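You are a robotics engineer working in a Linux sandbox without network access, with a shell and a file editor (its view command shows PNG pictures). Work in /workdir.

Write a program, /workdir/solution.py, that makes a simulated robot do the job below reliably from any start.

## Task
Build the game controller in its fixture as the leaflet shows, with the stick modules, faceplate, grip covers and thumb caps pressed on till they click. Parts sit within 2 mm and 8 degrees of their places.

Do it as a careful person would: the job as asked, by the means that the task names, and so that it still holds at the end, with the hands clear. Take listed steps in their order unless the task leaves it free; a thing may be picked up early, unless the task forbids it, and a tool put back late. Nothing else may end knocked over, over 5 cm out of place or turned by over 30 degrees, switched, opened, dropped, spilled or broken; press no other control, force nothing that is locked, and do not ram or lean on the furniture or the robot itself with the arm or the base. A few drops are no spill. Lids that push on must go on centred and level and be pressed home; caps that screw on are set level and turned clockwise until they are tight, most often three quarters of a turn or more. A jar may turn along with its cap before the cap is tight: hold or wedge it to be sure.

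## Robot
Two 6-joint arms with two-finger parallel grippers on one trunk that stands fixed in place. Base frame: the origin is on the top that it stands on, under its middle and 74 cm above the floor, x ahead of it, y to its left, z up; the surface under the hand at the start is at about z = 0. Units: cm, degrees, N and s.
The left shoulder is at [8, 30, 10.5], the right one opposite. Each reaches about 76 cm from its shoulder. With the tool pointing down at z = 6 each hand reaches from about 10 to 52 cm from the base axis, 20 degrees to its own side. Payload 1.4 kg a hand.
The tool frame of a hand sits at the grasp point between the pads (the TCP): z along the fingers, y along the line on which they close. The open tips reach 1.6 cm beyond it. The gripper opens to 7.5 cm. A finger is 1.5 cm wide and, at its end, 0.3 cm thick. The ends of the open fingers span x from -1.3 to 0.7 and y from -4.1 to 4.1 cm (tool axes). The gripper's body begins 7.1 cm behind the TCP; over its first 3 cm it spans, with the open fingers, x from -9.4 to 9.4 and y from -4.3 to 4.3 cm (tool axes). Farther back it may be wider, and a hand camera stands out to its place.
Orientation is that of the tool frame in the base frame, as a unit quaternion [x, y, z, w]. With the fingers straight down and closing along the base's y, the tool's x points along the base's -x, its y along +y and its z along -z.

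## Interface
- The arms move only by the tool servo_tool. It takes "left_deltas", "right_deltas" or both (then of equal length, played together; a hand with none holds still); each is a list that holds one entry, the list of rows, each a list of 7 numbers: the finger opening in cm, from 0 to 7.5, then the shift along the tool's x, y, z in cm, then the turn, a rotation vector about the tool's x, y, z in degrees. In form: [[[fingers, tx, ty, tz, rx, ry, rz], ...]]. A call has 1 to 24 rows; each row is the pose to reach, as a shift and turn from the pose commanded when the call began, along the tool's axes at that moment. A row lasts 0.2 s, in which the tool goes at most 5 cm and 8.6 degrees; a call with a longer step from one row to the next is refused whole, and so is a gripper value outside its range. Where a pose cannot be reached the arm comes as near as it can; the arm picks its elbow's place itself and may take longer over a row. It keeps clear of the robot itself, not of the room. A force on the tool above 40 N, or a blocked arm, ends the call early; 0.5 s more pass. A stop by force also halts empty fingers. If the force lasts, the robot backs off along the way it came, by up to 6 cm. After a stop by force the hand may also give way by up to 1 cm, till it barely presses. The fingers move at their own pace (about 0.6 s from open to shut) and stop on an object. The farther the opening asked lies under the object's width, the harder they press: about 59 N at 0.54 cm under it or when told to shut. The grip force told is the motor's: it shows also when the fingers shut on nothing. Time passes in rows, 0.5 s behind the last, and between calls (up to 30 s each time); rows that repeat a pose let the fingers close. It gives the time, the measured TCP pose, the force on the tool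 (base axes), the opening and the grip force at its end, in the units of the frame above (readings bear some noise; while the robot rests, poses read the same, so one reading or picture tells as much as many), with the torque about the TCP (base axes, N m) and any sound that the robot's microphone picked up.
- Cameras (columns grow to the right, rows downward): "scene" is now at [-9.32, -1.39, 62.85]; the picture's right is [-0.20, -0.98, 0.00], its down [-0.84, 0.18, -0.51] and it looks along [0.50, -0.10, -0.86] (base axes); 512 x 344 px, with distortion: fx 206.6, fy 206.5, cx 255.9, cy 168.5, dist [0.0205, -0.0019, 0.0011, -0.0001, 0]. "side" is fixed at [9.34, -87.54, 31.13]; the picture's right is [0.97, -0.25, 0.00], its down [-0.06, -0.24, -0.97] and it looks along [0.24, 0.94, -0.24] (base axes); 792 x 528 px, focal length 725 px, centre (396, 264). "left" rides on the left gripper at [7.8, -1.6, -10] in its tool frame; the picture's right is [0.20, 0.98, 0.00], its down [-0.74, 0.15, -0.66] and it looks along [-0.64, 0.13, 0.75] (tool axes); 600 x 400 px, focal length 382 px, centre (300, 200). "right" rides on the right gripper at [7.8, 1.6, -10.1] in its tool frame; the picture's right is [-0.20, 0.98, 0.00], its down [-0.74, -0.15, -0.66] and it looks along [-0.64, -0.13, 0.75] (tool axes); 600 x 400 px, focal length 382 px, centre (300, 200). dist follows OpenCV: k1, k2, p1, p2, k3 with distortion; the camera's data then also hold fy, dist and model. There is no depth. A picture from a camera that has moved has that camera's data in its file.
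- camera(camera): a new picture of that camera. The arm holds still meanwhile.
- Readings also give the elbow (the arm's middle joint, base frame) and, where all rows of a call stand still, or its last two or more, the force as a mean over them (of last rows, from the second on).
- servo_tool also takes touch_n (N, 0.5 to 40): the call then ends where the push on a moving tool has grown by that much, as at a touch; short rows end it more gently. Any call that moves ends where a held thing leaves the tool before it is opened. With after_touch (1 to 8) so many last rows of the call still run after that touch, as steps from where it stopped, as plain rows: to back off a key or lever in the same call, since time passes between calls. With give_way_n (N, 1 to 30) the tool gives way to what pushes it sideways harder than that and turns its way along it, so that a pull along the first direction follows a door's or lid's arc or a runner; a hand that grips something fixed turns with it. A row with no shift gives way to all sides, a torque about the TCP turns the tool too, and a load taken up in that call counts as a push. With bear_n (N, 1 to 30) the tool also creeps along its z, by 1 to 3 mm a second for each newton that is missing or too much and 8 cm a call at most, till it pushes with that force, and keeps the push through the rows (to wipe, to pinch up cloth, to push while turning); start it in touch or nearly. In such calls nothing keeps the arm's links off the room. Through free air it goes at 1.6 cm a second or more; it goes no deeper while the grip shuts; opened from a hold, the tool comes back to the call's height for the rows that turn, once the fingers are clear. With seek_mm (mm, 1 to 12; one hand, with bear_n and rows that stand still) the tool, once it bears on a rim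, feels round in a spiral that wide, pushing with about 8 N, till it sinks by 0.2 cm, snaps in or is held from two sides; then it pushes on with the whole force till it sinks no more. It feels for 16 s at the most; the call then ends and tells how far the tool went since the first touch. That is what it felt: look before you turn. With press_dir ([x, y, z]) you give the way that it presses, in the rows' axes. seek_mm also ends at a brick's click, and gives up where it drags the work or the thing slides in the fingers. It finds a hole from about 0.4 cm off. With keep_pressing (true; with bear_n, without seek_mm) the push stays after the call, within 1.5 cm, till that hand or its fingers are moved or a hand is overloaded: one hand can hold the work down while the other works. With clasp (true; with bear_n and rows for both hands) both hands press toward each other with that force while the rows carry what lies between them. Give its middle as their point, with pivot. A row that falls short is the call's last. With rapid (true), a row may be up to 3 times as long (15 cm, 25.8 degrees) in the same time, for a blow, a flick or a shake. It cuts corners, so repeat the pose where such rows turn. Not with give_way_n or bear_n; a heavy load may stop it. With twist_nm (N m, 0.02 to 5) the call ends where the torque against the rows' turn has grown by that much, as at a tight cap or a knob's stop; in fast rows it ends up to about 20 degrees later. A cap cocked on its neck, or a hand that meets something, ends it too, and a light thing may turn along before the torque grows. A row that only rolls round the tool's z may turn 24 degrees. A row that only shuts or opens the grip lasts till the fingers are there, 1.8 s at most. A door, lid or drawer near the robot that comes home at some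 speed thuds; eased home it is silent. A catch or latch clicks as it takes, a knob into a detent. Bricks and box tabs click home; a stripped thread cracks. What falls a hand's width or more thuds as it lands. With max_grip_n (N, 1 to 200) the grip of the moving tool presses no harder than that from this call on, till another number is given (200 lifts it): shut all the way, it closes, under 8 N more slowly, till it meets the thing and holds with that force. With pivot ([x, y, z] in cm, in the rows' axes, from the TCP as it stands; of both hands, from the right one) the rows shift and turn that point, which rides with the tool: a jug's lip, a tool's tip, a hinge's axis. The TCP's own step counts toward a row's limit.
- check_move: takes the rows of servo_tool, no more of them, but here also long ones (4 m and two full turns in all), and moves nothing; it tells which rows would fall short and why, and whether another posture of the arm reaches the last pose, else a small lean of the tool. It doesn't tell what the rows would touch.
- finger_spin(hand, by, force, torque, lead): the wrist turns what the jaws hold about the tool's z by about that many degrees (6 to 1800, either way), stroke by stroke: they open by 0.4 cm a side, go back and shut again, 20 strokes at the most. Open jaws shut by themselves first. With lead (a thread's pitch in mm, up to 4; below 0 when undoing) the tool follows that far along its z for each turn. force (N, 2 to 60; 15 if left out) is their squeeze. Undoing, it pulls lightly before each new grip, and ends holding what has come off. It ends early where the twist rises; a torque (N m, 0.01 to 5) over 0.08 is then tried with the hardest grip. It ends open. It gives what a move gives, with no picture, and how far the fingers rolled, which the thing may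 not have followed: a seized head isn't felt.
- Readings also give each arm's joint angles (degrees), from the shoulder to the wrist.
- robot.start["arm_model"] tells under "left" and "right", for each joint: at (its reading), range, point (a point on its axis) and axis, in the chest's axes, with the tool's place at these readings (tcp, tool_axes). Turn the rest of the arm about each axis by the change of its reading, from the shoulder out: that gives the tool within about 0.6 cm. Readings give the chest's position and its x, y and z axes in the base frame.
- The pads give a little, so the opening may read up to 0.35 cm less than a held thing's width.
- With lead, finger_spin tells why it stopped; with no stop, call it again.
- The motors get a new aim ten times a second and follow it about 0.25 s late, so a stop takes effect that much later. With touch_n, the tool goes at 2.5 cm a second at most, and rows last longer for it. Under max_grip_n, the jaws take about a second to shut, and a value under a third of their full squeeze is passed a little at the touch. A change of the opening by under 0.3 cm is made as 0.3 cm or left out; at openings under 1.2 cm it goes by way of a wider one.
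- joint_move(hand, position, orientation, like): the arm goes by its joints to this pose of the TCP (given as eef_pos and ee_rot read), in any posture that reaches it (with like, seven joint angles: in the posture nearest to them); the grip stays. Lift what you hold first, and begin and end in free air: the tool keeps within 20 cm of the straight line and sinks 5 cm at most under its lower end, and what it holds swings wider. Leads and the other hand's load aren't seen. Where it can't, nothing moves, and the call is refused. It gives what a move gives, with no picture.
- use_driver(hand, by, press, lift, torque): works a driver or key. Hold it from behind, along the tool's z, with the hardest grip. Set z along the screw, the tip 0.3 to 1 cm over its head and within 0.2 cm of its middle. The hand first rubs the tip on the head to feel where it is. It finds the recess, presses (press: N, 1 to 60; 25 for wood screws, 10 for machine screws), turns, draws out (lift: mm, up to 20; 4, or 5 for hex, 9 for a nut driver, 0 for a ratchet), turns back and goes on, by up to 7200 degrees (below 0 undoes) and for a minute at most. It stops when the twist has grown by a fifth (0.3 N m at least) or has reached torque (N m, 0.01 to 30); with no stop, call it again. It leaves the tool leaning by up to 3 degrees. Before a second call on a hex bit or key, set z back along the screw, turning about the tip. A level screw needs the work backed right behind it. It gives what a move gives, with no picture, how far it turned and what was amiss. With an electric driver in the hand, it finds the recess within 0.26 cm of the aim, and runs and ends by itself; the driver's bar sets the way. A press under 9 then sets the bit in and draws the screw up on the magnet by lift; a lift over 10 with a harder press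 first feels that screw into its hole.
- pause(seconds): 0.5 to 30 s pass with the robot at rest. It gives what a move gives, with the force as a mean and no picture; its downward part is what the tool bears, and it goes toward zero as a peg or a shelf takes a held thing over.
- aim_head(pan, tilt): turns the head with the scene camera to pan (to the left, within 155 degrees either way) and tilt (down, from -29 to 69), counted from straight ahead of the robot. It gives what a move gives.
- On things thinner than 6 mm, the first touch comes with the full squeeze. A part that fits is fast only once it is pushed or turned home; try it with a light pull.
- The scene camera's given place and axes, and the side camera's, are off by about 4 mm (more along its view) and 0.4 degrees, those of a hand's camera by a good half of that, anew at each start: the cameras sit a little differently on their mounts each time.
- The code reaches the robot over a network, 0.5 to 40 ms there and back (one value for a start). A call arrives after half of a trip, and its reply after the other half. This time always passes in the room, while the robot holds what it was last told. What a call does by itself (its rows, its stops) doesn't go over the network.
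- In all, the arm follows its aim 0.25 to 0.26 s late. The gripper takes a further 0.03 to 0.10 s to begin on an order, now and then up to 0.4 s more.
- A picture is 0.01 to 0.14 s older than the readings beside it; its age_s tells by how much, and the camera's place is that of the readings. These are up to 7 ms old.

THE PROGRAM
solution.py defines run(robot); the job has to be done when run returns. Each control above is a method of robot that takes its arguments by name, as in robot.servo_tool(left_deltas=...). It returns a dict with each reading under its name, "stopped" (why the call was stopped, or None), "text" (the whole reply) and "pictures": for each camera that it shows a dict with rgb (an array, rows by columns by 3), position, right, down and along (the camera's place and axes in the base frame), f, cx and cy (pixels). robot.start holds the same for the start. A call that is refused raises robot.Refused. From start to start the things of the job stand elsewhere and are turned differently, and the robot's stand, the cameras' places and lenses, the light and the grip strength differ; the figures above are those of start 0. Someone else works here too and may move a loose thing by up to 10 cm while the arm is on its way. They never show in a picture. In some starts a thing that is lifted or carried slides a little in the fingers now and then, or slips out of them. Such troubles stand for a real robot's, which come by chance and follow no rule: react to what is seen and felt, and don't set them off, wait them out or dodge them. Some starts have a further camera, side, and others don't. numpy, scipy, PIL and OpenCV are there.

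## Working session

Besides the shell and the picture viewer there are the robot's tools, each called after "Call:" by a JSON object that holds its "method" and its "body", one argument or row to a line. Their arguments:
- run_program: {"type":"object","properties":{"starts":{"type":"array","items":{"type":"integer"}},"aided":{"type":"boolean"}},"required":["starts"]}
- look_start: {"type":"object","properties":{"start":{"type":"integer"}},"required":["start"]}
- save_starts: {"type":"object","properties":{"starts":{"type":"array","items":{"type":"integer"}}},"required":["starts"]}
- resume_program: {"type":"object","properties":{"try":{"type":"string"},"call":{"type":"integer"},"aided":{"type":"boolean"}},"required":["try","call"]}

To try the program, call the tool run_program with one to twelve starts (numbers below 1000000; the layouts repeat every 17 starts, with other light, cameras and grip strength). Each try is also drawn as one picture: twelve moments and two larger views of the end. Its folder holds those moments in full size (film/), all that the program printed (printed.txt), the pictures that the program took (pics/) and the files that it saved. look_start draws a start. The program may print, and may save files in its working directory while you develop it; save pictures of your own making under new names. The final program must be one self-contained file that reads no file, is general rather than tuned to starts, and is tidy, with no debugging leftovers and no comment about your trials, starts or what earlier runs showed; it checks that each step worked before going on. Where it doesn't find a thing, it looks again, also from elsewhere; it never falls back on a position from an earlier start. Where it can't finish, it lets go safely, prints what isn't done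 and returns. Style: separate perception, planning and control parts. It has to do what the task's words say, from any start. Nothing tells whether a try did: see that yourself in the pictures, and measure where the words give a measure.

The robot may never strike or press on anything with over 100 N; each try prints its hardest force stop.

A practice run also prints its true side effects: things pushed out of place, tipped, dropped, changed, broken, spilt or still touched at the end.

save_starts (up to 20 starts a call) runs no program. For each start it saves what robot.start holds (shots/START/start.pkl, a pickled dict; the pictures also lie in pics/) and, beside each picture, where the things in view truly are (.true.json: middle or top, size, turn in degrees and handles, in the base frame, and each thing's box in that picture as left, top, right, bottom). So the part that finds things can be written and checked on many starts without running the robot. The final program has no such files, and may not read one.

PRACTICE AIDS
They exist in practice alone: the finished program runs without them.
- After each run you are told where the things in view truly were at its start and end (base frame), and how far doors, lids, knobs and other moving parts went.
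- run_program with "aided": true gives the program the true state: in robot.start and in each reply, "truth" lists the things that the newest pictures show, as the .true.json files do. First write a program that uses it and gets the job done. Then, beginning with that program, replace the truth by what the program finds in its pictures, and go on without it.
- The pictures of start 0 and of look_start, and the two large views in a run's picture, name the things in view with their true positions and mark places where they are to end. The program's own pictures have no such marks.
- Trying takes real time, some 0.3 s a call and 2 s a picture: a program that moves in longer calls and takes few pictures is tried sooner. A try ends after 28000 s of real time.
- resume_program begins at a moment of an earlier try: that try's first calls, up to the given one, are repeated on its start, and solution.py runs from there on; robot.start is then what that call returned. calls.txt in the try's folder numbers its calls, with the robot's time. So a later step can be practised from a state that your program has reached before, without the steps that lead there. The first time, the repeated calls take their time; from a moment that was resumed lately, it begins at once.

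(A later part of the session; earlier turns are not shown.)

```bash
cd /workdir; cat src/25_parts.py src/49_holding.py src/90_job.py
```

```text
class Shape:
    """A kind of part. Its frame lies under it, with the fixture's axes once the part is seated.

    It looks the same after each of its turns. A pinch is (x, y, direction, width, heights, handicap):
    where the fingers may close across it. A soft part is squeezed to a share of its width. A plain
    part looks the same upside down, and is taken to stand upright.
    """

    def __init__(self, name, mesh, symmetry, pinches, stand=0.0, squeeze=1.0, plain=False):
        self.name, self.mesh, self.pinches, self.stand, self.squeeze = name, mesh, pinches, stand, squeeze
        self.turns = np.array([flat(yaw=yaw) for yaw in range(0, 360, 360 // symmetry)])
        self.round, self.plain = symmetry > 4, plain
        volumes = np.linalg.det(mesh.triangles)
        self.middle = volumes @ mesh.triangles.sum(1) / 4 / volumes.sum()
        self.extent = np.ptp(mesh.points, axis=0)
        self.size = self.extent.max()
        hull = ConvexHull(mesh.points)
        self.hull = mesh.points[hull.vertices]
        self.rests = [flat(*-self.middle[:2])] + self.lying(self.firm_ups(hull.equations))
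        areas = np.linalg.norm(np.cross(*np.moveaxis(mesh.triangles[:, 1:] - mesh.triangles[:, :1], 1, 0)), axis=1)
        paints, which = np.unique(mesh.colours, axis=0, return_inverse=True)
        self.paints = paints[np.bincount(which.ravel(), areas) > 0.01 * areas.sum()]

    def lying(self, ups):
        """Poses on a table, with the middle over the origin, that turn these directions upward, without repeats."""
        chosen, poses = [np.array([0.0, 0.0, 1.0])], []
        for up in (up for up in ups if up[2] > -0.1 or not self.plain):
            if (self.turns[:, :3, :3] @ up @ np.transpose(chosen)).max() < (0.995 if self.size > 10 else 0.96):
                turn = pose(rotation=Rotation.align_vectors([(0, 0, 1)], [up])[0].as_matrix())
                poses.append(flat(*-apply(turn, self.middle)[:2], -lowest(turn, self.hull)) @ turn)
                chosen.append(up)
        return poses

    def firm_ups(self, planes):
        """The directions that point up when the part lies firmly on a plane of its hull, unlike each other."""
        depths = -(planes[:, :3] @ self.middle + planes[:, 3])
        ups = [np.array([0.0, 0.0, 1.0])]
        for depth, up in zip(np.sort(depths), -planes[np.argsort(depths), :3]):
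            firm = (planes[:, :3] @ (self.middle - depth * up) + planes[:, 3] < 1e-4).all()
            if firm and (self.turns[:, :3, :3] @ up @ np.transpose(ups)).max() < 0.9 and depth < depths.min() + 1.2:
                ups.append(up)
        return ups

    @cached_property
    def tumbles(self):
        """Poses in which the part may lean on something."""
        tilts = (8, 17, 28) if self.size > 10 else (20, 45, 68, 90, 115, 140, 165)
        return self.rests[:1] + self.lying([rot((0, 0, side)) @ rot((0, tilt, 0))[:, 2] for tilt in tilts for side in range(0, 360, 30)])


def turned_apart(shape, one, other):
    """The angle between two poses of a shape, but for its symmetry."""
    if shape.round:
        return tilt_of(inv(one) @ other)
    traces = np.einsum("ij,kji->k", (inv(one) @ other)[:3, :3], shape.turns[:, :3, :3])
    return np.arccos(np.clip((traces.max() - 1) / 2, -1, 1)) / DEG


def face_button(name, colour):
    return Shape(name + " face button", button_mesh(colour), 24, [(0, 0, 0, 1.07, (0.6, 0.9, 1.2, 1.35), 0)], plain=True)


def stick_module(name, colour):
    return Shape(name + " stick module", module_mesh(colour), 1,
                 [(0.13, 0, 0, 1.58, (0.8, 0.95, 1.1), 0), (0, -0.02, 90, 1.88, (1.15, 1.25), 1.5)]
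                 + [(0, 0, direction, 0.39, (1.9, 2.1), 12) for direction in range(0, 180, 30)])


def thumb_cap(name, colour):
    return Shape(name + " thumb cap", cap_mesh(colour), 24, [(0, 0, 0, 1.77, (1.3, 1.45), 0)], squeeze=0.89)


def grip_cover(name, side):
    mesh = cover_mesh() if side > 0 else cover_mesh().mirrored()
    return Shape(name + " grip cover", mesh, 1, [(-0.05, 0.15 * side, 0, 3.75, (0.7, 0.9, 1.1), 0),
                                                 (0.2, 0.1 * side, 90 - 7 * side, 3.2, (0.7, 0.9, 1.1), 3)])


MOTOR = Shape("rumble motor", motor_mesh(), 1, [(0, 0, 90, 1.6, (0.7, 0.9, 1.0, 1.1), 0), (-0.3, 0, 0, 2.09, (0.9, 1.0, 1.1), 3)])
BATTERY = Shape("battery pack", battery_mesh(), 2, [(0, 0, 90, 4.6, (0.45, 0.55, 0.65), 0), (0, 0, 0, 3.0, (0.45, 0.55, 0.65), 0)], plain=True)
SHOULDER = Shape("shoulder button", shoulder_mesh(), 1,
                 [(0.22, 0, 0, 1.33, (0.7, 0.9, 1.0, 1.1, 1.25), 0), (0.45, 0, 90, 2.42, (0.7, 0.9, 1.0, 1.1, 1.25), 3)], plain=True)
BOARD = Shape("circuit board", board_mesh(), 1,
              [(0, y, 0, 4.33, (0.02, 0.1), abs(y) / 2) for y in (0, -1.6, 1.6)] + [(1.68, 0, 0, 0.8, (0.65, 0.75), 3)], stand=0.9)
FACEPLATE = Shape("faceplate", faceplate_mesh(), 1, [(0, y, 0, 5.67, (0.9, 1.2, 1.5), abs(y) / 2) for y in (0, -2.5, 2.5)])
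PAD = Shape("direction pad", pad_mesh(), 4, [(0, 0, 0, 2.54, (1.6, 1.7), 0), (0, 0, 0, 0.87, (0.5, 0.8), 3)])
CENTRE = Shape("centre button", centre_mesh(), 2,
               [(0, 0, 0, 0.84, (0.6, 0.9, 1.1, 1.25), 0), (0, 0, 90, 1.74, (0.6, 0.9, 1.1, 1.25), 0.5)], plain=True)


class Step:
    """One part's way into its seat. Poses are given in the fixture's frame.

    From the entry height over the seat on, the part is guided; a deep seat narrows again at the end
    of its funnel. The part may be let go from the release height; if it has none, it has to be
    pressed till it clicks. The pushes are points to press on.
    """

    def __init__(self, shape, seat, entry, release=None, pushes=None):
        self.shape, self.seat, self.entry = shape, seat, entry
        self.clicks, self.release = release is None, release or 0.0
        self.funnel = 0.2 if entry > 0.6 and not self.clicks else 0.0
        self.pushes = pushes or [(0, 0, shape.extent[2])]

    def nearest_seat(self, at):
        """Of the seat's turns that look alike, the one nearest to a pose."""
        seats = self.seat @ self.shape.turns
        return seats[np.argmax(np.einsum("kij,ij->k", seats[:, :3, :3], at[:3, :3]))]

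    def offsets(self, at):
        """How far a pose is beside the seat, above it and turned from it."""
        off = inv(self.seat) @ at
        return np.hypot(*off[:2, 3]), off[2, 3], turned_apart(self.shape, np.eye(4), off)

    def guides(self, at):
        """Whether a part in this pose would go home if pushed."""
        beside, above, turned = self.offsets(at)
        return beside < 0.25 and -0.3 < above < self.entry + (0.1 if self.clicks else -0.05) and turned < (12 if self.clicks else 30)

    def holds(self, at):
        """Whether a part in this pose is home."""
        beside, above, turned = self.offsets(at)
        return beside < 0.2 and abs(above) < 0.25 and turned < 8


def leaflet():
    """The steps in the leaflet's order."""
    board, plate = flat(1.56, 0, 2.56), flat(1.90, 0, 2.76)
    sides = (("orange", ORANGE, 1), ("purple", PURPLE, -1))
    sticks = {side: board @ flat(-0.819, 2.099 * side, 0.161) for side in (1, -1)}
    buttons = (("yellow", (180, 155, 34)), ("green", (40, 119, 58)), ("blue", (46, 93, 164)), ("red", (155, 50, 45)))
    sunk = 0.78
    return [
        *(Step(MOTOR, flat(-2.32, 6.49 * side, 2.257), 0.43, 0.15) for side in (1, -1)),
        Step(BATTERY, flat(1.341, 0, 1.547), 0.48, 0.25),
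        *(Step(SHOULDER, flat(4.625, 3.996 * side, 2.019), 0.71, 0.2) for side in (1, -1)),
        Step(BOARD, board, 1.03, 0.45, [(1.68, 0, 0.99)]),
        *(Step(stick_module(name, colour), sticks[side], 0.3) for name, colour, side in sides),
        *(Step(grip_cover(name, side), flat(-2.9, 6.3 * side, 2.75), 0.45) for name, side in (("left", 1), ("right", -1))),
        Step(FACEPLATE, plate, 0.45, pushes=[(0, y, 2.07) for y in (0, 3.5, -3.2)]),
        *(Step(face_button(*button), plate @ flat(x, y, sunk), 1.29, 0.6) for button, (x, y) in zip(buttons, circle(0.149, -5.308, 1.203, 4))),
        Step(CENTRE, plate @ flat(1.352, 0, sunk + 0.04), 1.25, 0.5),
        Step(PAD, plate @ flat(0.149, 5.308, sunk), 1.29, 0.3),
        *(Step(thumb_cap(name, colour), sticks[side] @ flat(z=1.5), 0.7) for name, colour, side in sides)]


STEPS = leaflet()
# =====================================================================================
# Perception, part 6: a part in the hand, and its seat
# =====================================================================================


def neighbours(world, place, reach, without=None):
    """Meshes and poses of the known things that come near a place."""
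    return [(mesh, at) for mesh, at in world.items(without) + [(TRAY, tray) for tray in world.trays]
            if np.linalg.norm(at[:2, 3] - place[:2]) < 0.7 * mesh.size + reach]


def follow_up(view, world, thing, across):
    """The pose of a thing that may have shifted a little over the table, and its edges' support."""
    others = neighbours(world, thing.middle, thing.shape.size + 2, thing)
    doubt = thing.doubt + level_doubt(thing.at, across, 0.02, 0.1, 10 * across)
    at, _, (fit,) = locate([view], thing.shape.mesh, thing.at, doubt, others, Fit.ROUGH if across > 0.15 else Fit.FINE)
    return view.camera @ fit.at, fit.support


def paint_shares(view, shape, mesh, poses, others):
    """For poses of a mesh in the camera's frame: the pixels that show it, and how like the shape's paints all pixels look."""
    x0, y0, x1, y1 = window = view.window(np.vstack([apply(at, mesh.points) for at in poses]), 2)
    if x1 <= x0 or y1 <= y0:
        raise Trouble("the %s is out of sight" % shape.name)
    drawings = (Drawing(view, [(mesh, at)] + in_camera(view, others), window, view.up) for at in poses)
    masks = [(drawing.owners[drawing.face] == 0) & ~view.hidden[y0:y1, x0:x1] for drawing in drawings]
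    return masks, np.max([likeness(view.tones[y0:y1, x0:x1], paint) for paint in shape.paints], 0)


class Hold:
    """A thing between an arm's fingers, with its pose in the tool frame."""

    def __init__(self, arm, thing, grasp, view, world):
        """The view shows the fingers shut on the thing while that still stands where it stood."""
        self.arm, self.thing, self.shape, self.width = arm, thing, thing.shape, float(grasp.widths)
        self.mesh = self.shape.mesh.moved(np.diag([self.shape.squeeze, 1, 1, 1]))
        turns = inv(view.tool) @ thing.at @ self.shape.turns
        was = turns[np.argmax(np.einsum("kij,ji->k", turns[:, :3, :3], grasp.tools[:3, :3]))]
        pad = pose(PAD_SPOT)
        free = twist_of(inv(pad) @ was @ grasp.tools @ pad) * (1, 0, 1, 0, 1, 0)
        self.pose = pad @ step_of(free) @ inv(pad) @ inv(grasp.tools)
        doubt = level_doubt(view.tool @ self.pose, 0.15, 0.02, 0.1, 0.1) + self.pad_doubt(spread(0, 0, 0, 0.7, 1.5, 1.0))
        fit = self.fit(view, neighbours(world, thing.middle, self.shape.size + 2, thing), doubt, Fit.ROUGH)
        self.pose = self.first_pose = view.mount @ fit.at
        self.support = fit.support

    def pad_doubt(self, covariance):
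        return carried_doubt(inv(self.pose) @ pose(PAD_SPOT), covariance)

    def fit(self, view, others, doubt, stages):
        return Fit(view, self.mesh, inv(view.mount) @ self.pose, doubt, in_camera(view, others), stages)

    def track(self, view, others):
        """Looks whether the thing sits in the fingers as it did, and finds its new pose if it has slid."""
        if self.arm.width < self.width - 0.6:
            self.arm.lost = True
            raise Trouble("the %s is no longer in the fingers" % self.shape.name)
        least = spread(0.01, 0.01, 0.01, 0.2, 0.2, 0.2)
        sinking = np.r_[0.4 * view.tool[2, :3] * (1, 0, 1), 0, 0, 0]
        still = self.fit(view, others, self.pad_doubt(least), Fit.FINE[1:])
        doubt, best = self.pad_doubt(least + spread(0.1, 0, 0.1, 0, 6, 0) + np.outer(sinking, sinking)), 0.12
        for slid in [self.fit(view, others, doubt, stages) for stages in (Fit.FINE, Fit.WIDE)]:
            (old, new), like = paint_shares(view, self.shape, self.mesh, (still.at, slid.at), others)
            paint = ((like - 0.5) * (new * 1.0 - old)).sum() / max((new != old).sum(), 20)
            slide = twist_of(inv(still.at) @ slid.at)
            gain = slid.support - still.support + 0.15 * paint - 0.005 * slide @ np.linalg.solve(doubt, slide)
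            if gain > best and paint > -0.3:
                self.pose, best = view.mount @ slid.at, gain
                LOG('SLID', round(still.support, 2), round(slid.support, 2), round(paint, 2), slide)  #D
        self.support = still.support + best * (best > 0.12)
        LOG('track', round(still.support, 2))  #D
        moved = twist_of(pose(-PAD_SPOT) @ self.pose @ inv(self.first_pose) @ pose(PAD_SPOT))
        if np.linalg.norm(moved[:3]) > 0.8 or abs(moved[4]) > 25:
            raise Trouble("the %s has slid too far in the fingers" % self.shape.name)

    def points(self):
        """Points of the thing, in the tool frame."""
        corners = self.shape.hull[::max(1, len(self.shape.hull) // 24)]
        return apply(self.pose, np.vstack([corners, corners / 2]))


def sight_fixture(view, world, others):
    """The fixture's pose by this picture, in the frame in which the arm reckoned its camera."""
    seen = inv(view.camera) @ world.fixture
    fit = Fit(view, world.assembly(), seen, carried_doubt(inv(seen), 4 * CAMERA_DOUBT), in_camera(view, others), Fit.ROUGH)
    if fit.support < 0.35:
        raise Trouble("the fixture is not seen where it was")
    SHOW(view, fit)  #D
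    return view.camera @ fit.at


def sight_in_seat(view, world, thing, step):
    """The thing as it lies in a step's seat by this picture, home or stuck on the way, with a score that tells if it is there at all."""
    shape, fixture = thing.shape, sight_fixture(view, world, [(thing.shape.mesh, thing.at)])
    others, seat = [(world.assembly(), fixture)], inv(view.camera) @ fixture @ step.nearest_seat(inv(world.fixture) @ thing.at)

    def sight(start, doubt, handicap):
        fit = Fit(view, shape.mesh, seat @ start, doubt, in_camera(view, others), Fit.ROUGH)
        (shown,), like = paint_shares(view, shape, shape.mesh, [fit.at], others)
        paint = like[shown].sum() / max(shown.sum(), 50)
        found = Thing(shape, world.fixture @ inv(fixture) @ view.camera @ fit.at, fit.covariance, fit.support * min(paint / 0.6, 1.0) - handicap)
        found.log = fit, paint  #D
        return found

    heights, lean = np.arange(0.45, step.entry - 0.15, 0.45), min(12, 30 / shape.size)
    loosely = spread(0.08, 0.08, 0.3, lean / 2, lean / 2, 3)
    sights = [sight(flat(), spread(0.04, 0.04, 0.3, 2, 2, 3), 0)] + [sight(flat(z=height), loosely, 0.08) for height in heights]
    if max(found.score for found in sights) < 0.55:
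        leans = [rot(rot((0, 0, side)) @ (lean, 0, 0)) for side in range(0, 360, 90)]
        sights += [sight(pose((0, 0, height + 0.1), turn), loosely, 0.1) for height in heights for turn in leans]
    best = max(sights, key=lambda found: found.score).log  #D
    SHOW(view, best[0]); LOG('CHECK', round(best[0].support, 2), round(best[1], 2), twist_of(inv(seat) @ best[0].at), np.array([found.score for found in sights]))  #D
    return max(sights, key=lambda found: found.score)
# =====================================================================================
# The job
# =====================================================================================

MISHAPS = (Trouble, ValueError, IndexError, cv2.error)


class Job(Assembler):
    """Goes through the leaflet, and sets things right when a step fails."""

    def prepare(self):
        self.get_bearings()
        for arm in self.arms:
            self.calibrate(arm)
        views = self.look_over(self.world.search_area(self.arms), 24)
        self.survey = views  #D
        self.world.trays = find_trays(views)
        identify(self.world, views, self.missing())
        LOG('missing', [shape.name for shape in self.missing()])  #D

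    def missing(self):
        """The shapes of the parts whose places are not known."""
        shapes = [step.shape for step in STEPS]
        for thing in self.world.loose + self.world.seated:
            if thing.shape in shapes:
                shapes.remove(thing.shape)
        return shapes

    def search(self, shape, last, radius, afresh):
        """Looks for a shape round where it last was, or with no radius for all that is missing, everywhere."""
        area, self.world.hints = self.world.search_area(self.arms), []
        if radius:
            near = last.middle
            views = self.look_over(area[np.linalg.norm(area[:, :2] - near[:2], axis=1) < radius], radius // 2)
            identify(self.world, views, [shape], near, radius)
        else:
            views = self.look_over(area, 24)
            if afresh:
                self.world.loose, self.world.mirages = [], []
            identify(self.world, views, self.missing())
        LOG('SEARCHED', radius, [thing.middle for thing in self.world.loose if thing.shape is shape], [(thing.middle, round(thing.score, 2)) for thing in self.world.hints if thing.shape is shape])  #D

    def find(self, step, last):
        """A loose part for a step, seen from close by. The one last worked on comes before its twin."""
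        world, shape = self.world, step.shape
        if last in world.loose and self.inspect(last, step, 0.5):
            return last
        twins = list(world.loose)
        for level, radius in enumerate((13, 25, None, None) if last else (0, None, None)):
            if radius != 0:
                self.search(shape, last, radius, level == (3 if last else 2))
            least = 0.5 if radius is not None else 0.45
            hints = sorted((hint for hint in world.hints if hint.shape is shape), key=lambda hint: -hint.score)
            things = [thing for thing in world.loose if thing.shape is shape and (thing not in twins or radius is None)]
            for thing in things:
                if self.inspect(thing, step, least):
                    return thing
            for hint in islice((hint for hint in hints if not any(overlap(hint, other) for other in world.loose)), 3):
                world.loose.append(hint)
                if self.inspect(hint, step, least, False):
                    return hint
        return None

    def advance(self, thing, step, retake):
        """Takes a thing one move nearer to its seat. Says if it got there, and then pushes it home if need be."""
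        if not self.is_guided(thing, step) or retake and not self.is_home(thing, step):
            move, opening = self.plan(thing, step)
            self.tried.append(move)
            self.pick(thing, move, opening)
            if move.detour:
                self.put_down(move.goal)
                self.tried.pop()
                return False
            self.insert(step, inv(self.world.fixture) @ move.goal)
            if not (step.clicks and self.clicked() or self.check(thing, step)):
                return False
        self.push_home(thing, step)
        return True

    def do(self, step):
        """Seats a step's part, looking anew after each move that did not get it there."""
        world, self.tried, retake = self.world, [], False
        self.forget_clicks()
        thing = next((thing for thing in world.loose if thing.shape is step.shape), None)
        for _ in range(12):
            try:
                thing = self.find(step, thing)
                if thing is None:
                    break
                arrived = self.advance(thing, step, retake)
            except MISHAPS as mishap:
                LOG('MISHAP', traceback.format_exc() if not isinstance(mishap, Trouble) else '')  #D
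                print("Starting again on the %s: %s" % (step.shape.name, mishap))
                self.free_hand()
                arrived = False
            retake = arrived
            if arrived and self.is_home(thing, step):
                thing.at = world.fixture @ step.nearest_seat(inv(world.fixture) @ thing.at)
                world.loose.remove(thing)
                world.seated.append(thing)
                return
        raise Trouble("the %s %s" % (step.shape.name, "could not be seated" if thing else "was not found"))


def run(robot):
    job, left = Job(robot), list(STEPS)
    try:
        job.prepare()
        while left:
            job.do(left[0])
            left.pop(0)
        print("Done: all parts are seated.")
    except MISHAPS as mishap:
        print("Stopped, as %s. Not done: %s." % (mishap, ", ".join(step.shape.name for step in left)))
    if job.working:
        with suppress(Trouble):
            job.park()
```

```bash
cd /workdir; cat src/40_chain.py src/55_grasps.py
```

```text
# =====================================================================================
# Perception, part 2: the arm's kinematics, and how the true arm differs from its readings
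# =====================================================================================

JOINTS = [0, 1, 3, 4, 5, 6]


def turns(axis, angles):
    """Rotation matrices about one axis."""
    cross, angles = skew(axis), np.asarray(angles)[..., None, None] * DEG
    return np.eye(3) + np.sin(angles) * cross + (1 - np.cos(angles)) * (cross @ cross)


def bearing(vectors):
    """Angle of vectors in the arm's plane, from straight up toward straight ahead."""
    return np.arctan2(vectors[..., 0], vectors[..., 2]) / DEG


class Chain:
    """A turning base, three pitch joints, a wrist and a roll. Works on stacks of poses."""

    def __init__(self, model, chest):
        self.low, self.high = np.array(model["range"], float)[JOINTS].T
        self.zero = np.array(model["at"], float)[JOINTS]
        self.points = apply(chest, np.array(model["point"], float)[JOINTS])
        self.axes = unit(np.array(model["axis"], float)[JOINTS]) @ chest[:3, :3].T
        self.tool = chest @ pose(model["tcp"], Rotation.from_matrix(np.array(model["tool_axes"]).T).as_matrix())
        square = self.zero * (0, 1, 1, 1, 0, 0) + (0, 0, 0, 0, 90, 0)
        self.tool, self.points, self.axes = self.forward(square)
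        self.zero = square
        self.wrist = self.points[5] + self.axes[5] * (self.axes[5] @ (self.points[4] - self.points[5]))
        self.upper, self.lower = np.diff(self.points[1:4], axis=0)
        self.straight = -wrap(bearing(self.lower) - bearing(self.upper))
        self.low[2] = self.zero[2] + self.straight + 12

    def forward(self, q):
        """The tool's pose, and a point and the direction of each joint's axis."""
        change = np.asarray(q, float) - self.zero
        stack = change.shape[:-1]
        turn, shift = np.broadcast_to(np.eye(3), stack + (3, 3)), np.zeros(stack + (3,))
        points, axes = np.zeros(stack + (6, 3)), np.zeros(stack + (6, 3))
        for k in range(6):
            points[..., k, :], axes[..., k, :] = turn @ self.points[k] + shift, turn @ self.axes[k]
            turn = turn @ turns(self.axes[k], change[..., k])
            shift = points[..., k, :] - turn @ self.points[k]
        tool = np.zeros(stack + (4, 4))
        tool[..., :3, :3], tool[..., :3, 3], tool[..., 3, 3] = turn @ self.tool[:3, :3], turn @ self.tool[:3, 3] + shift, 1
        return tool, points, axes

    def jacobian(self, q, point=None):
        """Shift of a point that rides with the tool, and turn, for a degree of each joint."""
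        tool, points, axes = self.forward(q)
        point = tool[:3, 3] if point is None else point
        return np.vstack([np.cross(axes, point - points).T * DEG, axes.T])

    def inverse(self, tools):
        """Joint angles with the elbow up. They lie outside their ranges for poses that can't be reached."""
        motion = tools @ inv(self.tool)
        wrist = motion[..., :3, :3] @ self.wrist + motion[..., :3, 3] - self.points[0]
        base = np.arctan2(wrist[..., 1], wrist[..., 0]) / DEG * self.axes[0, 2]
        back = turns(self.axes[0], -base)
        wrist, turn = (back @ wrist[..., None])[..., 0] + self.points[0], back @ motion[..., :3, :3]
        pointing = turn @ self.axes[5]
        swing = np.arcsin(np.clip(pointing[..., 1] * np.cross(self.axes[4], self.axes[5])[1], -1, 1)) / DEG
        pitch = wrap(bearing(pointing) - bearing(self.axes[5]))
        rest = turns(self.axes[4], -swing) @ turns(self.axes[1], -pitch) @ turn @ self.axes[4]
        roll = np.arctan2(rest @ np.cross(self.axes[5], self.axes[4]), rest @ self.axes[4]) / DEG
        reach = wrist - turns(self.axes[1], pitch) @ (self.wrist - self.points[3]) - self.points[1]
        a, b, c = np.hypot(*self.upper[::2]), np.hypot(*self.lower[::2]), np.hypot(reach[..., 0], reach[..., 2])
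        bend = np.arccos(np.clip((c ** 2 - a ** 2 - b ** 2) / (2 * a * b), -1, 1))
        shoulder = bearing(reach) - np.arctan2(b * np.sin(bend), a + b * np.cos(bend)) / DEG - bearing(self.upper)
        elbow = bend / DEG + self.straight
        return self.zero + np.stack([base, shoulder, elbow, pitch - shoulder - elbow, swing, roll], -1)

    def joints_of(self, reply, side):
        """Joint angles that agree with both the rounded joint readings and the finer pose readings."""
        q = np.array(reply[side + "_joint angles"], float)[JOINTS]
        jacobian, weight = self.jacobian(q), np.repeat([0.012, 0.06], 3) ** -2.0
        error = offset_between(self.forward(q)[0], read_pose(reply, side))
        return q + np.linalg.solve((jacobian.T * weight) @ jacobian + np.eye(6) / 0.03 ** 2, (jacobian.T * weight) @ error)


def read_pose(reply, side):
    return pose(reply[side + "_eef_pos"], Rotation.from_quat(reply[side + "_ee_rot"]).as_matrix())


def camera_pose(picture):
    axes = np.array([picture["right"], picture["down"], picture["along"]], float).T
    return pose(picture["position"], Rotation.from_matrix(axes).as_matrix())


def offset_between(start, end):
    """Shift and turn, in the outer axes, from one pose to another."""
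    return np.r_[end[:3, 3] - start[:3, 3], rotvec(end[:3, :3] @ start[:3, :3].T)]


class Calibration:
    """Turns joint readings into the true poses of tool and camera, learnt from sightings."""

    BACKLASH = np.array([0.18, 0.06, 0.04, 0.06, 0.10, 0.09])
    BACKLASH_WIDTH = np.array([0.2, 0.6, 0.5, 0.4, 0.4, 0.4])
    BASE, ZEROS, SAG, MOUNT = slice(0, 6), slice(6, 12), slice(12, 18), slice(18, 24)
    USUAL = np.r_[np.zeros(12), 0, 0.05, 0, 0.6, 0.9, 0, np.zeros(6)]
    SPREAD = np.r_[2, 2, 0.6, 1, 1.5, 1, np.full(6, 2.0), 0, 0.03, 0.08, 0.25, 0.15, 0, 0.04, 0.04, 0.04, 0.2, 0.2, 0.2]
    NOISE = np.array([0.04, 0.04, 0.03, 0.11, 0.11, 0.11])

    def __init__(self, chain, mount):
        self.chain, self.mount = chain, mount
        self.values = self.USUAL.copy()
        self.sightings, self.table_tone = [], None

    def weight_torques(self, q):
        tool, points, axes = self.chain.forward(q)
        middles = (points[..., 1:4, :] + points[..., 2:5, :]) / 2
        hand = tool[..., :3, :3] @ (-4.5, 0, -10) + tool[..., :3, 3]
        torques = np.zeros(np.shape(q))
        for carriers, newtons, centre in ((2, 12, middles[..., 0, :]), (3, 10, middles[..., 1, :]),
                                          (4, 4.5, middles[..., 2, :]), (6, 9, hand)):
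            lever = (centre[..., None, :] - points) / 100
            torque = newtons * (lever[..., 0] * axes[..., 1] - lever[..., 1] * axes[..., 0])
            torques[..., :carriers] += torque[..., :carriers]
        return torques

    def base(self, values):
        foot = pose(self.chain.points[0])
        return foot @ step_of(values[self.BASE]) @ inv(foot)

    def tool(self, q, strain=0.0, values=None):
        """True tool pose at these readings; strain is by how much the aim lies beyond them."""
        values = self.values if values is None else values
        slack = self.BACKLASH * np.tanh(strain / self.BACKLASH_WIDTH)
        true = q + values[self.ZEROS] + values[self.SAG] * self.weight_torques(q) - slack
        return self.base(values) @ self.chain.forward(true)[0]

    def camera(self, values=None):
        """The camera's pose in the tool frame."""
        return self.mount @ step_of((self.values if values is None else values)[self.MOUNT])

    def joints(self, tools, margin=4.0):
        """Readings at which the tool truly has these poses, and whether they can be reached."""
        true = self.chain.inverse(inv(self.base(self.values)) @ tools)
        q = true - self.values[self.ZEROS] - self.values[self.SAG] * self.weight_torques(true)
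        return q, ((q > self.chain.low + margin) & (q < self.chain.high - margin)).all(-1)

    def learn(self, q, strain, camera, covariance):
        """Notes a true camera pose, with its covariance in the camera's own axes."""
        whitening = np.linalg.cholesky(np.linalg.inv(covariance + spread(*self.NOISE))).T
        self.sightings.append((q, strain, inv(camera), whitening))

    def solve(self):
        q, strain, seen, whitening = (np.array(column) for column in zip(*self.sightings))
        free = self.SPREAD > 0

        def values_of(x):
            values = self.USUAL.copy()
            values[free] += x * self.SPREAD[free]
            return values

        def residuals(x):
            values = values_of(x)
            error = seen @ self.tool(q, strain, values) @ self.camera(values)
            error = np.c_[error[:, :3, 3], rotvec(error[:, :3, :3])]
            return np.r_[(whitening @ error[..., None]).ravel(), x]

        start = (self.values - self.USUAL)[free] / self.SPREAD[free]
        self.values = values_of(least_squares(residuals, start, loss="soft_l1", f_scale=2.0, max_nfev=12).x)
# =====================================================================================
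# Planning, part 2: which arm takes a part, how, and where it puts it
# =====================================================================================

PAD_SPOT = np.array([0.02, 0.0, TIP - 0.25])
STEEPEST_LEAN = 53
LEANS = (*range(-180, 180, 10), -45, -35, 35, 45)


class Grasps:
    """Ways to pinch a shape: tool poses in the part's frame, each with a width and a cost."""

    def __init__(self, tools, widths, costs):
        self.tools, self.widths, self.costs = tools, widths, costs

    def __getitem__(self, chosen):
        return Grasps(self.tools[chosen], self.widths[chosen], self.costs[chosen])


@lru_cache(None)
def grasps_of(shape):
    """All the pinches of a shape, at any lean about the closing line, that keep the fingers off the rest of it."""
    body = np.concatenate([shape.mesh.edges[:, 0] * share + shape.mesh.edges[:, 1] * (1 - share) for share in (0, 0.3, 0.5, 0.7)])
    options = []
    for x, y, direction, width, heights, handicap in shape.pinches:
        flips = (0, 180) if len(shape.turns) == 1 else (0,)
        for height, flip, lean, offset in product(heights, flips, LEANS, (0, -0.3, 0.3)):
            turn = rot((0, 0, direction - 90 + flip)) @ rot((0, -lean, 0)) @ DOWN
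            tool = pose((x, y, height), turn) @ pose(-PAD_SPOT - (offset, 0, 0))
            along, across, deep = apply(inv(tool), body).T
            back, front, outer = (np.interp(deep, FINGER_SECTIONS[:, 0], FINGER_SECTIONS[:, k]) for k in (1, 2, 4))
            beside = np.abs(across) - width / 2
            struck = (beside > 0.15) & (beside < outer + 0.8) & (deep < TIP + 0.15) & (along > back - 0.15) & (along < front + 0.15)
            if not struck.any():
                options.append((tool, width, handicap + 2 * (height - heights[0]) + 3 * abs(offset)))
    return Grasps(*map(np.array, zip(*options)))


def handling_costs(arm, space, tools, openings, rise, gap):
    """How awkward it is to come down from a rise to each tool pose; infinite where it can't be done."""
    shape, tools = tools.shape[:-2], tools.reshape(-1, 4, 4)
    openings = np.broadcast_to(openings, shape).ravel()
    costs, gaps = np.full((2, len(tools)), np.inf)
    left = np.flatnonzero((tools[:, 2, 2] < -np.cos(STEEPEST_LEAN * DEG)) & (np.abs(tools[:, 2, 1]) < 0.5))
    for height in (rise, 0):
        q, reached = arm.calibration.joints(flat(z=height) @ tools[left], 5.0)
        left, q = left[reached], q[reached]
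        gaps[left] = np.minimum(gaps[left], space.gaps(q, flat(z=height) @ tools[left], openings[left]))
        left, q = left[gaps[left] > -1.5], q[gaps[left] > -1.5]
    points = carried(tools[left], hand_points(0))
    points += tools[left, None, :3, 1] * openings[left, None, None] * np.repeat([0.5, -0.5], len(FINGER_POINTS))[:, None]
    room, wide_room = (space.over(layer, points) for layer in (space.close, space.near))
    pitch = np.arcsin(-tools[left, 2, 0]) / DEG
    slack = np.minimum(q - arm.chain.low, arm.chain.high - q).min(1)
    body_room = space.over(space.near, carried(tools[left], BODY_POINTS))
    awkward = (((pitch + 8) / 20) ** 2 + (tools[left, 2, 1] / 0.15) ** 2 + np.maximum(15 - slack, 0) / 5
               + np.maximum(0.3 - room, 0) * 4 + 0.5 * (wide_room < 0) + np.maximum(3 - body_room, 0) / 2
               + np.maximum(4.5 - gaps[left], 0))
    costs[left] = np.where(room > gap, awkward, np.inf)
    return costs.reshape(shape)


def pick_costs(arm, space, places, grasps):
    """Costs, by place and grasp, of taking a part there, and the openings with which to come down."""
    tools = places[:, None] @ grasps.tools
    wide = handling_costs(arm, space, tools, grasps.widths + 1.2, 3.0, 0.12)
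    narrow, blocked = np.full(wide.shape, np.inf), np.isinf(wide)
    widths = np.broadcast_to(grasps.widths, wide.shape)
    narrow[blocked] = handling_costs(arm, space, tools[blocked], widths[blocked] + 0.5, 3.0, 0.12) + 3
    return np.minimum(wide, narrow), widths + np.where(blocked, 0.5, 1.2)


def seat_costs(arm, space, seats, step, grasps):
    """Costs, by seat and grasp, of bringing a part into it, or at least into what guides it."""
    def down_to(height):
        return handling_costs(arm, space, (flat(z=height) @ seats)[:, None] @ grasps.tools, grasps.widths + 0.5, step.entry + 2.0, 0.08)

    if step.clicks or step.entry - 0.3 < step.release:
        return down_to(step.release)
    return np.minimum(down_to(step.release), down_to(step.entry - 0.3) + 2.0)


def free_spots(heights, shape, arms, count):
    """Flat, empty places on the table or a tray, as handy to both arms as there are."""
    coarse = heights.reshape(CELLS[0] // 5, 5, CELLS[1] // 5, 5).max((1, 3))
    room = disc(int((shape.size / 2 + 2.0) / COARSE))
    free = (cv2.dilate(coarse, room) - cv2.erode(coarse, room) < 0.05) & (coarse < TRAY_FLOOR + 0.05) & (GROUND[..., 0] > 15)
    reach = np.max([np.abs(np.linalg.norm(GROUND[..., :2] - arm.chain.points[0, :2], axis=-1) - 30) for arm in arms], 0)
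    found = peaks(np.where(free, -reach, -np.inf), count, 8)
    return [GROUND[row, column] + (0, 0, coarse[row, column]) for column, row in found if free[row, column]]


class Move:
    """An arm's grasp of a thing in its place, and the thing's next pose: in its seat, or else on a detour."""

    def __init__(self, cost, arm, place, grasp, opening, goal, detour):
        self.cost, self.arm, self.place, self.grasp, self.opening = cost, arm, place, grasp, opening
        self.goal, self.detour, self.tool = goal, detour, place @ grasp.tools


class Planner:
    """Finds the best next move of a thing toward a step's seat."""

    DETOUR = 4.0

    def __init__(self, world, spaces, thing, step, handicaps):
        self.world, self.spaces, self.thing, self.shape = world, spaces, thing, thing.shape
        self.grasps = grasps_of(self.shape)
        self.places = levelled(thing) @ self.shape.turns
        self.seats, self.handicaps = world.fixture @ step.seat @ self.shape.turns, handicaps
        self.picks = {arm: pick_costs(arm, space, self.places, self.grasps) for arm, space in spaces.items()}
        self.seatings = {arm: seat_costs(arm, space, self.seats, step, self.grasps) * 1.5 + self.grasps.costs
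                         for arm, space in spaces.items()}

    def move_with(self, arm, onward, goals, detour):
        """The best move of an arm, given the costs after the pick by goal and grasp."""
        costs, openings = self.picks[arm]
        total = costs + onward.min(0) + self.handicaps(arm, self.grasps)
        turn, grasp = np.unravel_index(total.argmin(), total.shape)
        goal = goals[onward[:, grasp].argmin()]
        return Move(total.min(), arm, self.places[turn], self.grasps[grasp], openings[turn, grasp], goal, detour)

    def handiest_arm(self):
        """The arm that will most likely take the thing."""
        def awkwardness(arm):
            direct = self.move_with(arm, self.seatings[arm], self.seats, False).cost
            reach = np.linalg.norm(self.thing.middle - arm.chain.points[0])
            return min(direct, self.picks[arm][0].min() + 2 * self.DETOUR, 100 + abs(reach - 35))

        return min(self.spaces, key=awkwardness)

    def rule_out(self, move):
        """Drops the picks that turn an arm's hand about as this move does."""
        tools = self.places[:, None] @ self.grasps.tools
        self.picks[move.arm][0][np.einsum("...ij,ij->...", tools[..., :3, :3], move.tool[:3, :3]) > 2.985] = np.inf

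    def best(self):
        moves = [self.move_with(arm, onward, self.seats, False) for arm, onward in self.seatings.items()]
        if min(move.cost for move in moves) > 2 * self.DETOUR + 2:
            moves += self.detours()
        move = min(moves, key=lambda move: move.cost)
        return move if np.isfinite(move.cost) else None

    def detours(self):
        """Moves that put the thing down in a better place, upright if that can be done, else more upright."""
        spots = free_spots(self.world.heights(self.thing), self.shape, self.spaces, 5)
        places = np.array([flat(*spot, yaw) @ self.shape.rests[0] for spot in spots for yaw in range(0, 360, 30)]).reshape(-1, 4, 4)
        after = np.full(len(places), np.inf)
        for arm, seating in self.seatings.items():
            fit = np.isfinite(seating).any(0)
            costs = pick_costs(arm, self.spaces[arm], places, self.grasps[fit])[0] + seating[:, fit].min(0)
            after = np.minimum(after, costs.min(1, initial=np.inf))
        if self.shape.round:
            after = np.repeat(after.reshape(-1, 12).min(1), 12)
        if np.isinf(after).all():
            return []
        for lean in range(0, max(int(tilt_of(self.thing.at)) - 35, 1), 10):
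            leans = [pose(rotation=rot(lean * np.array(axis))) for axis in ((1, 0, 0), (-1, 0, 0), (0, 1, 0), (0, -1, 0))[:4 if lean else 1]]
            leaning = np.concatenate([places @ flat(z=-lowest(turn, self.shape.hull)) @ turn for turn in leans])
            moves = []
            for arm, space in self.spaces.items():
                able = np.isfinite(self.picks[arm][0]).any(0)
                costs = np.full((len(leaning), len(able)), np.inf)
                costs[:, able] = handling_costs(arm, space, leaning[:, None] @ self.grasps.tools[able], self.grasps.widths[able] + 1.2, 3.0, 0.12)
                costs = 0.5 * costs + np.tile(after, len(leans))[:, None] + self.grasps.costs + self.DETOUR + lean / 3
                moves.append(self.move_with(arm, costs, leaning, True))
            if any(np.isfinite(move.cost) for move in moves):
                return moves
        return []


def plan_push(spaces, point):
    """The arm and tool pose with which shut fingers best push a point down, and where they touch in the tool frame."""
    turns = attitudes(range(0, 360, 15), range(-30, 41, 10))
    touches = np.array([(np.clip(-3 * turn[2, 0], -0.5, 0.5), 0, TIP) for turn in turns])
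    tools = np.array([pose(point - turn @ touch, turn) for turn, touch in zip(turns, touches)])
    costs = {arm: handling_costs(arm, space, flat(z=0.4) @ tools, 0.0, 2.5, 0.1) + 8 * tools[:, 2, 0] ** 2 for arm, space in spaces.items()}
    arm = min(costs, key=lambda arm: costs[arm].min())
    best = costs[arm].argmin()
    return (arm, tools[best], touches[best]) if np.isfinite(costs[arm][best]) else None


def levelled(thing):
    """A thing's pose; a round one is spun about its own axis till its y is level."""
    if not thing.shape.round or tilt_of(thing.at) < 3:
        return thing.at
    return thing.at @ flat(yaw=np.arctan2(thing.at[2, 1], thing.at[2, 0]) / DEG)
```

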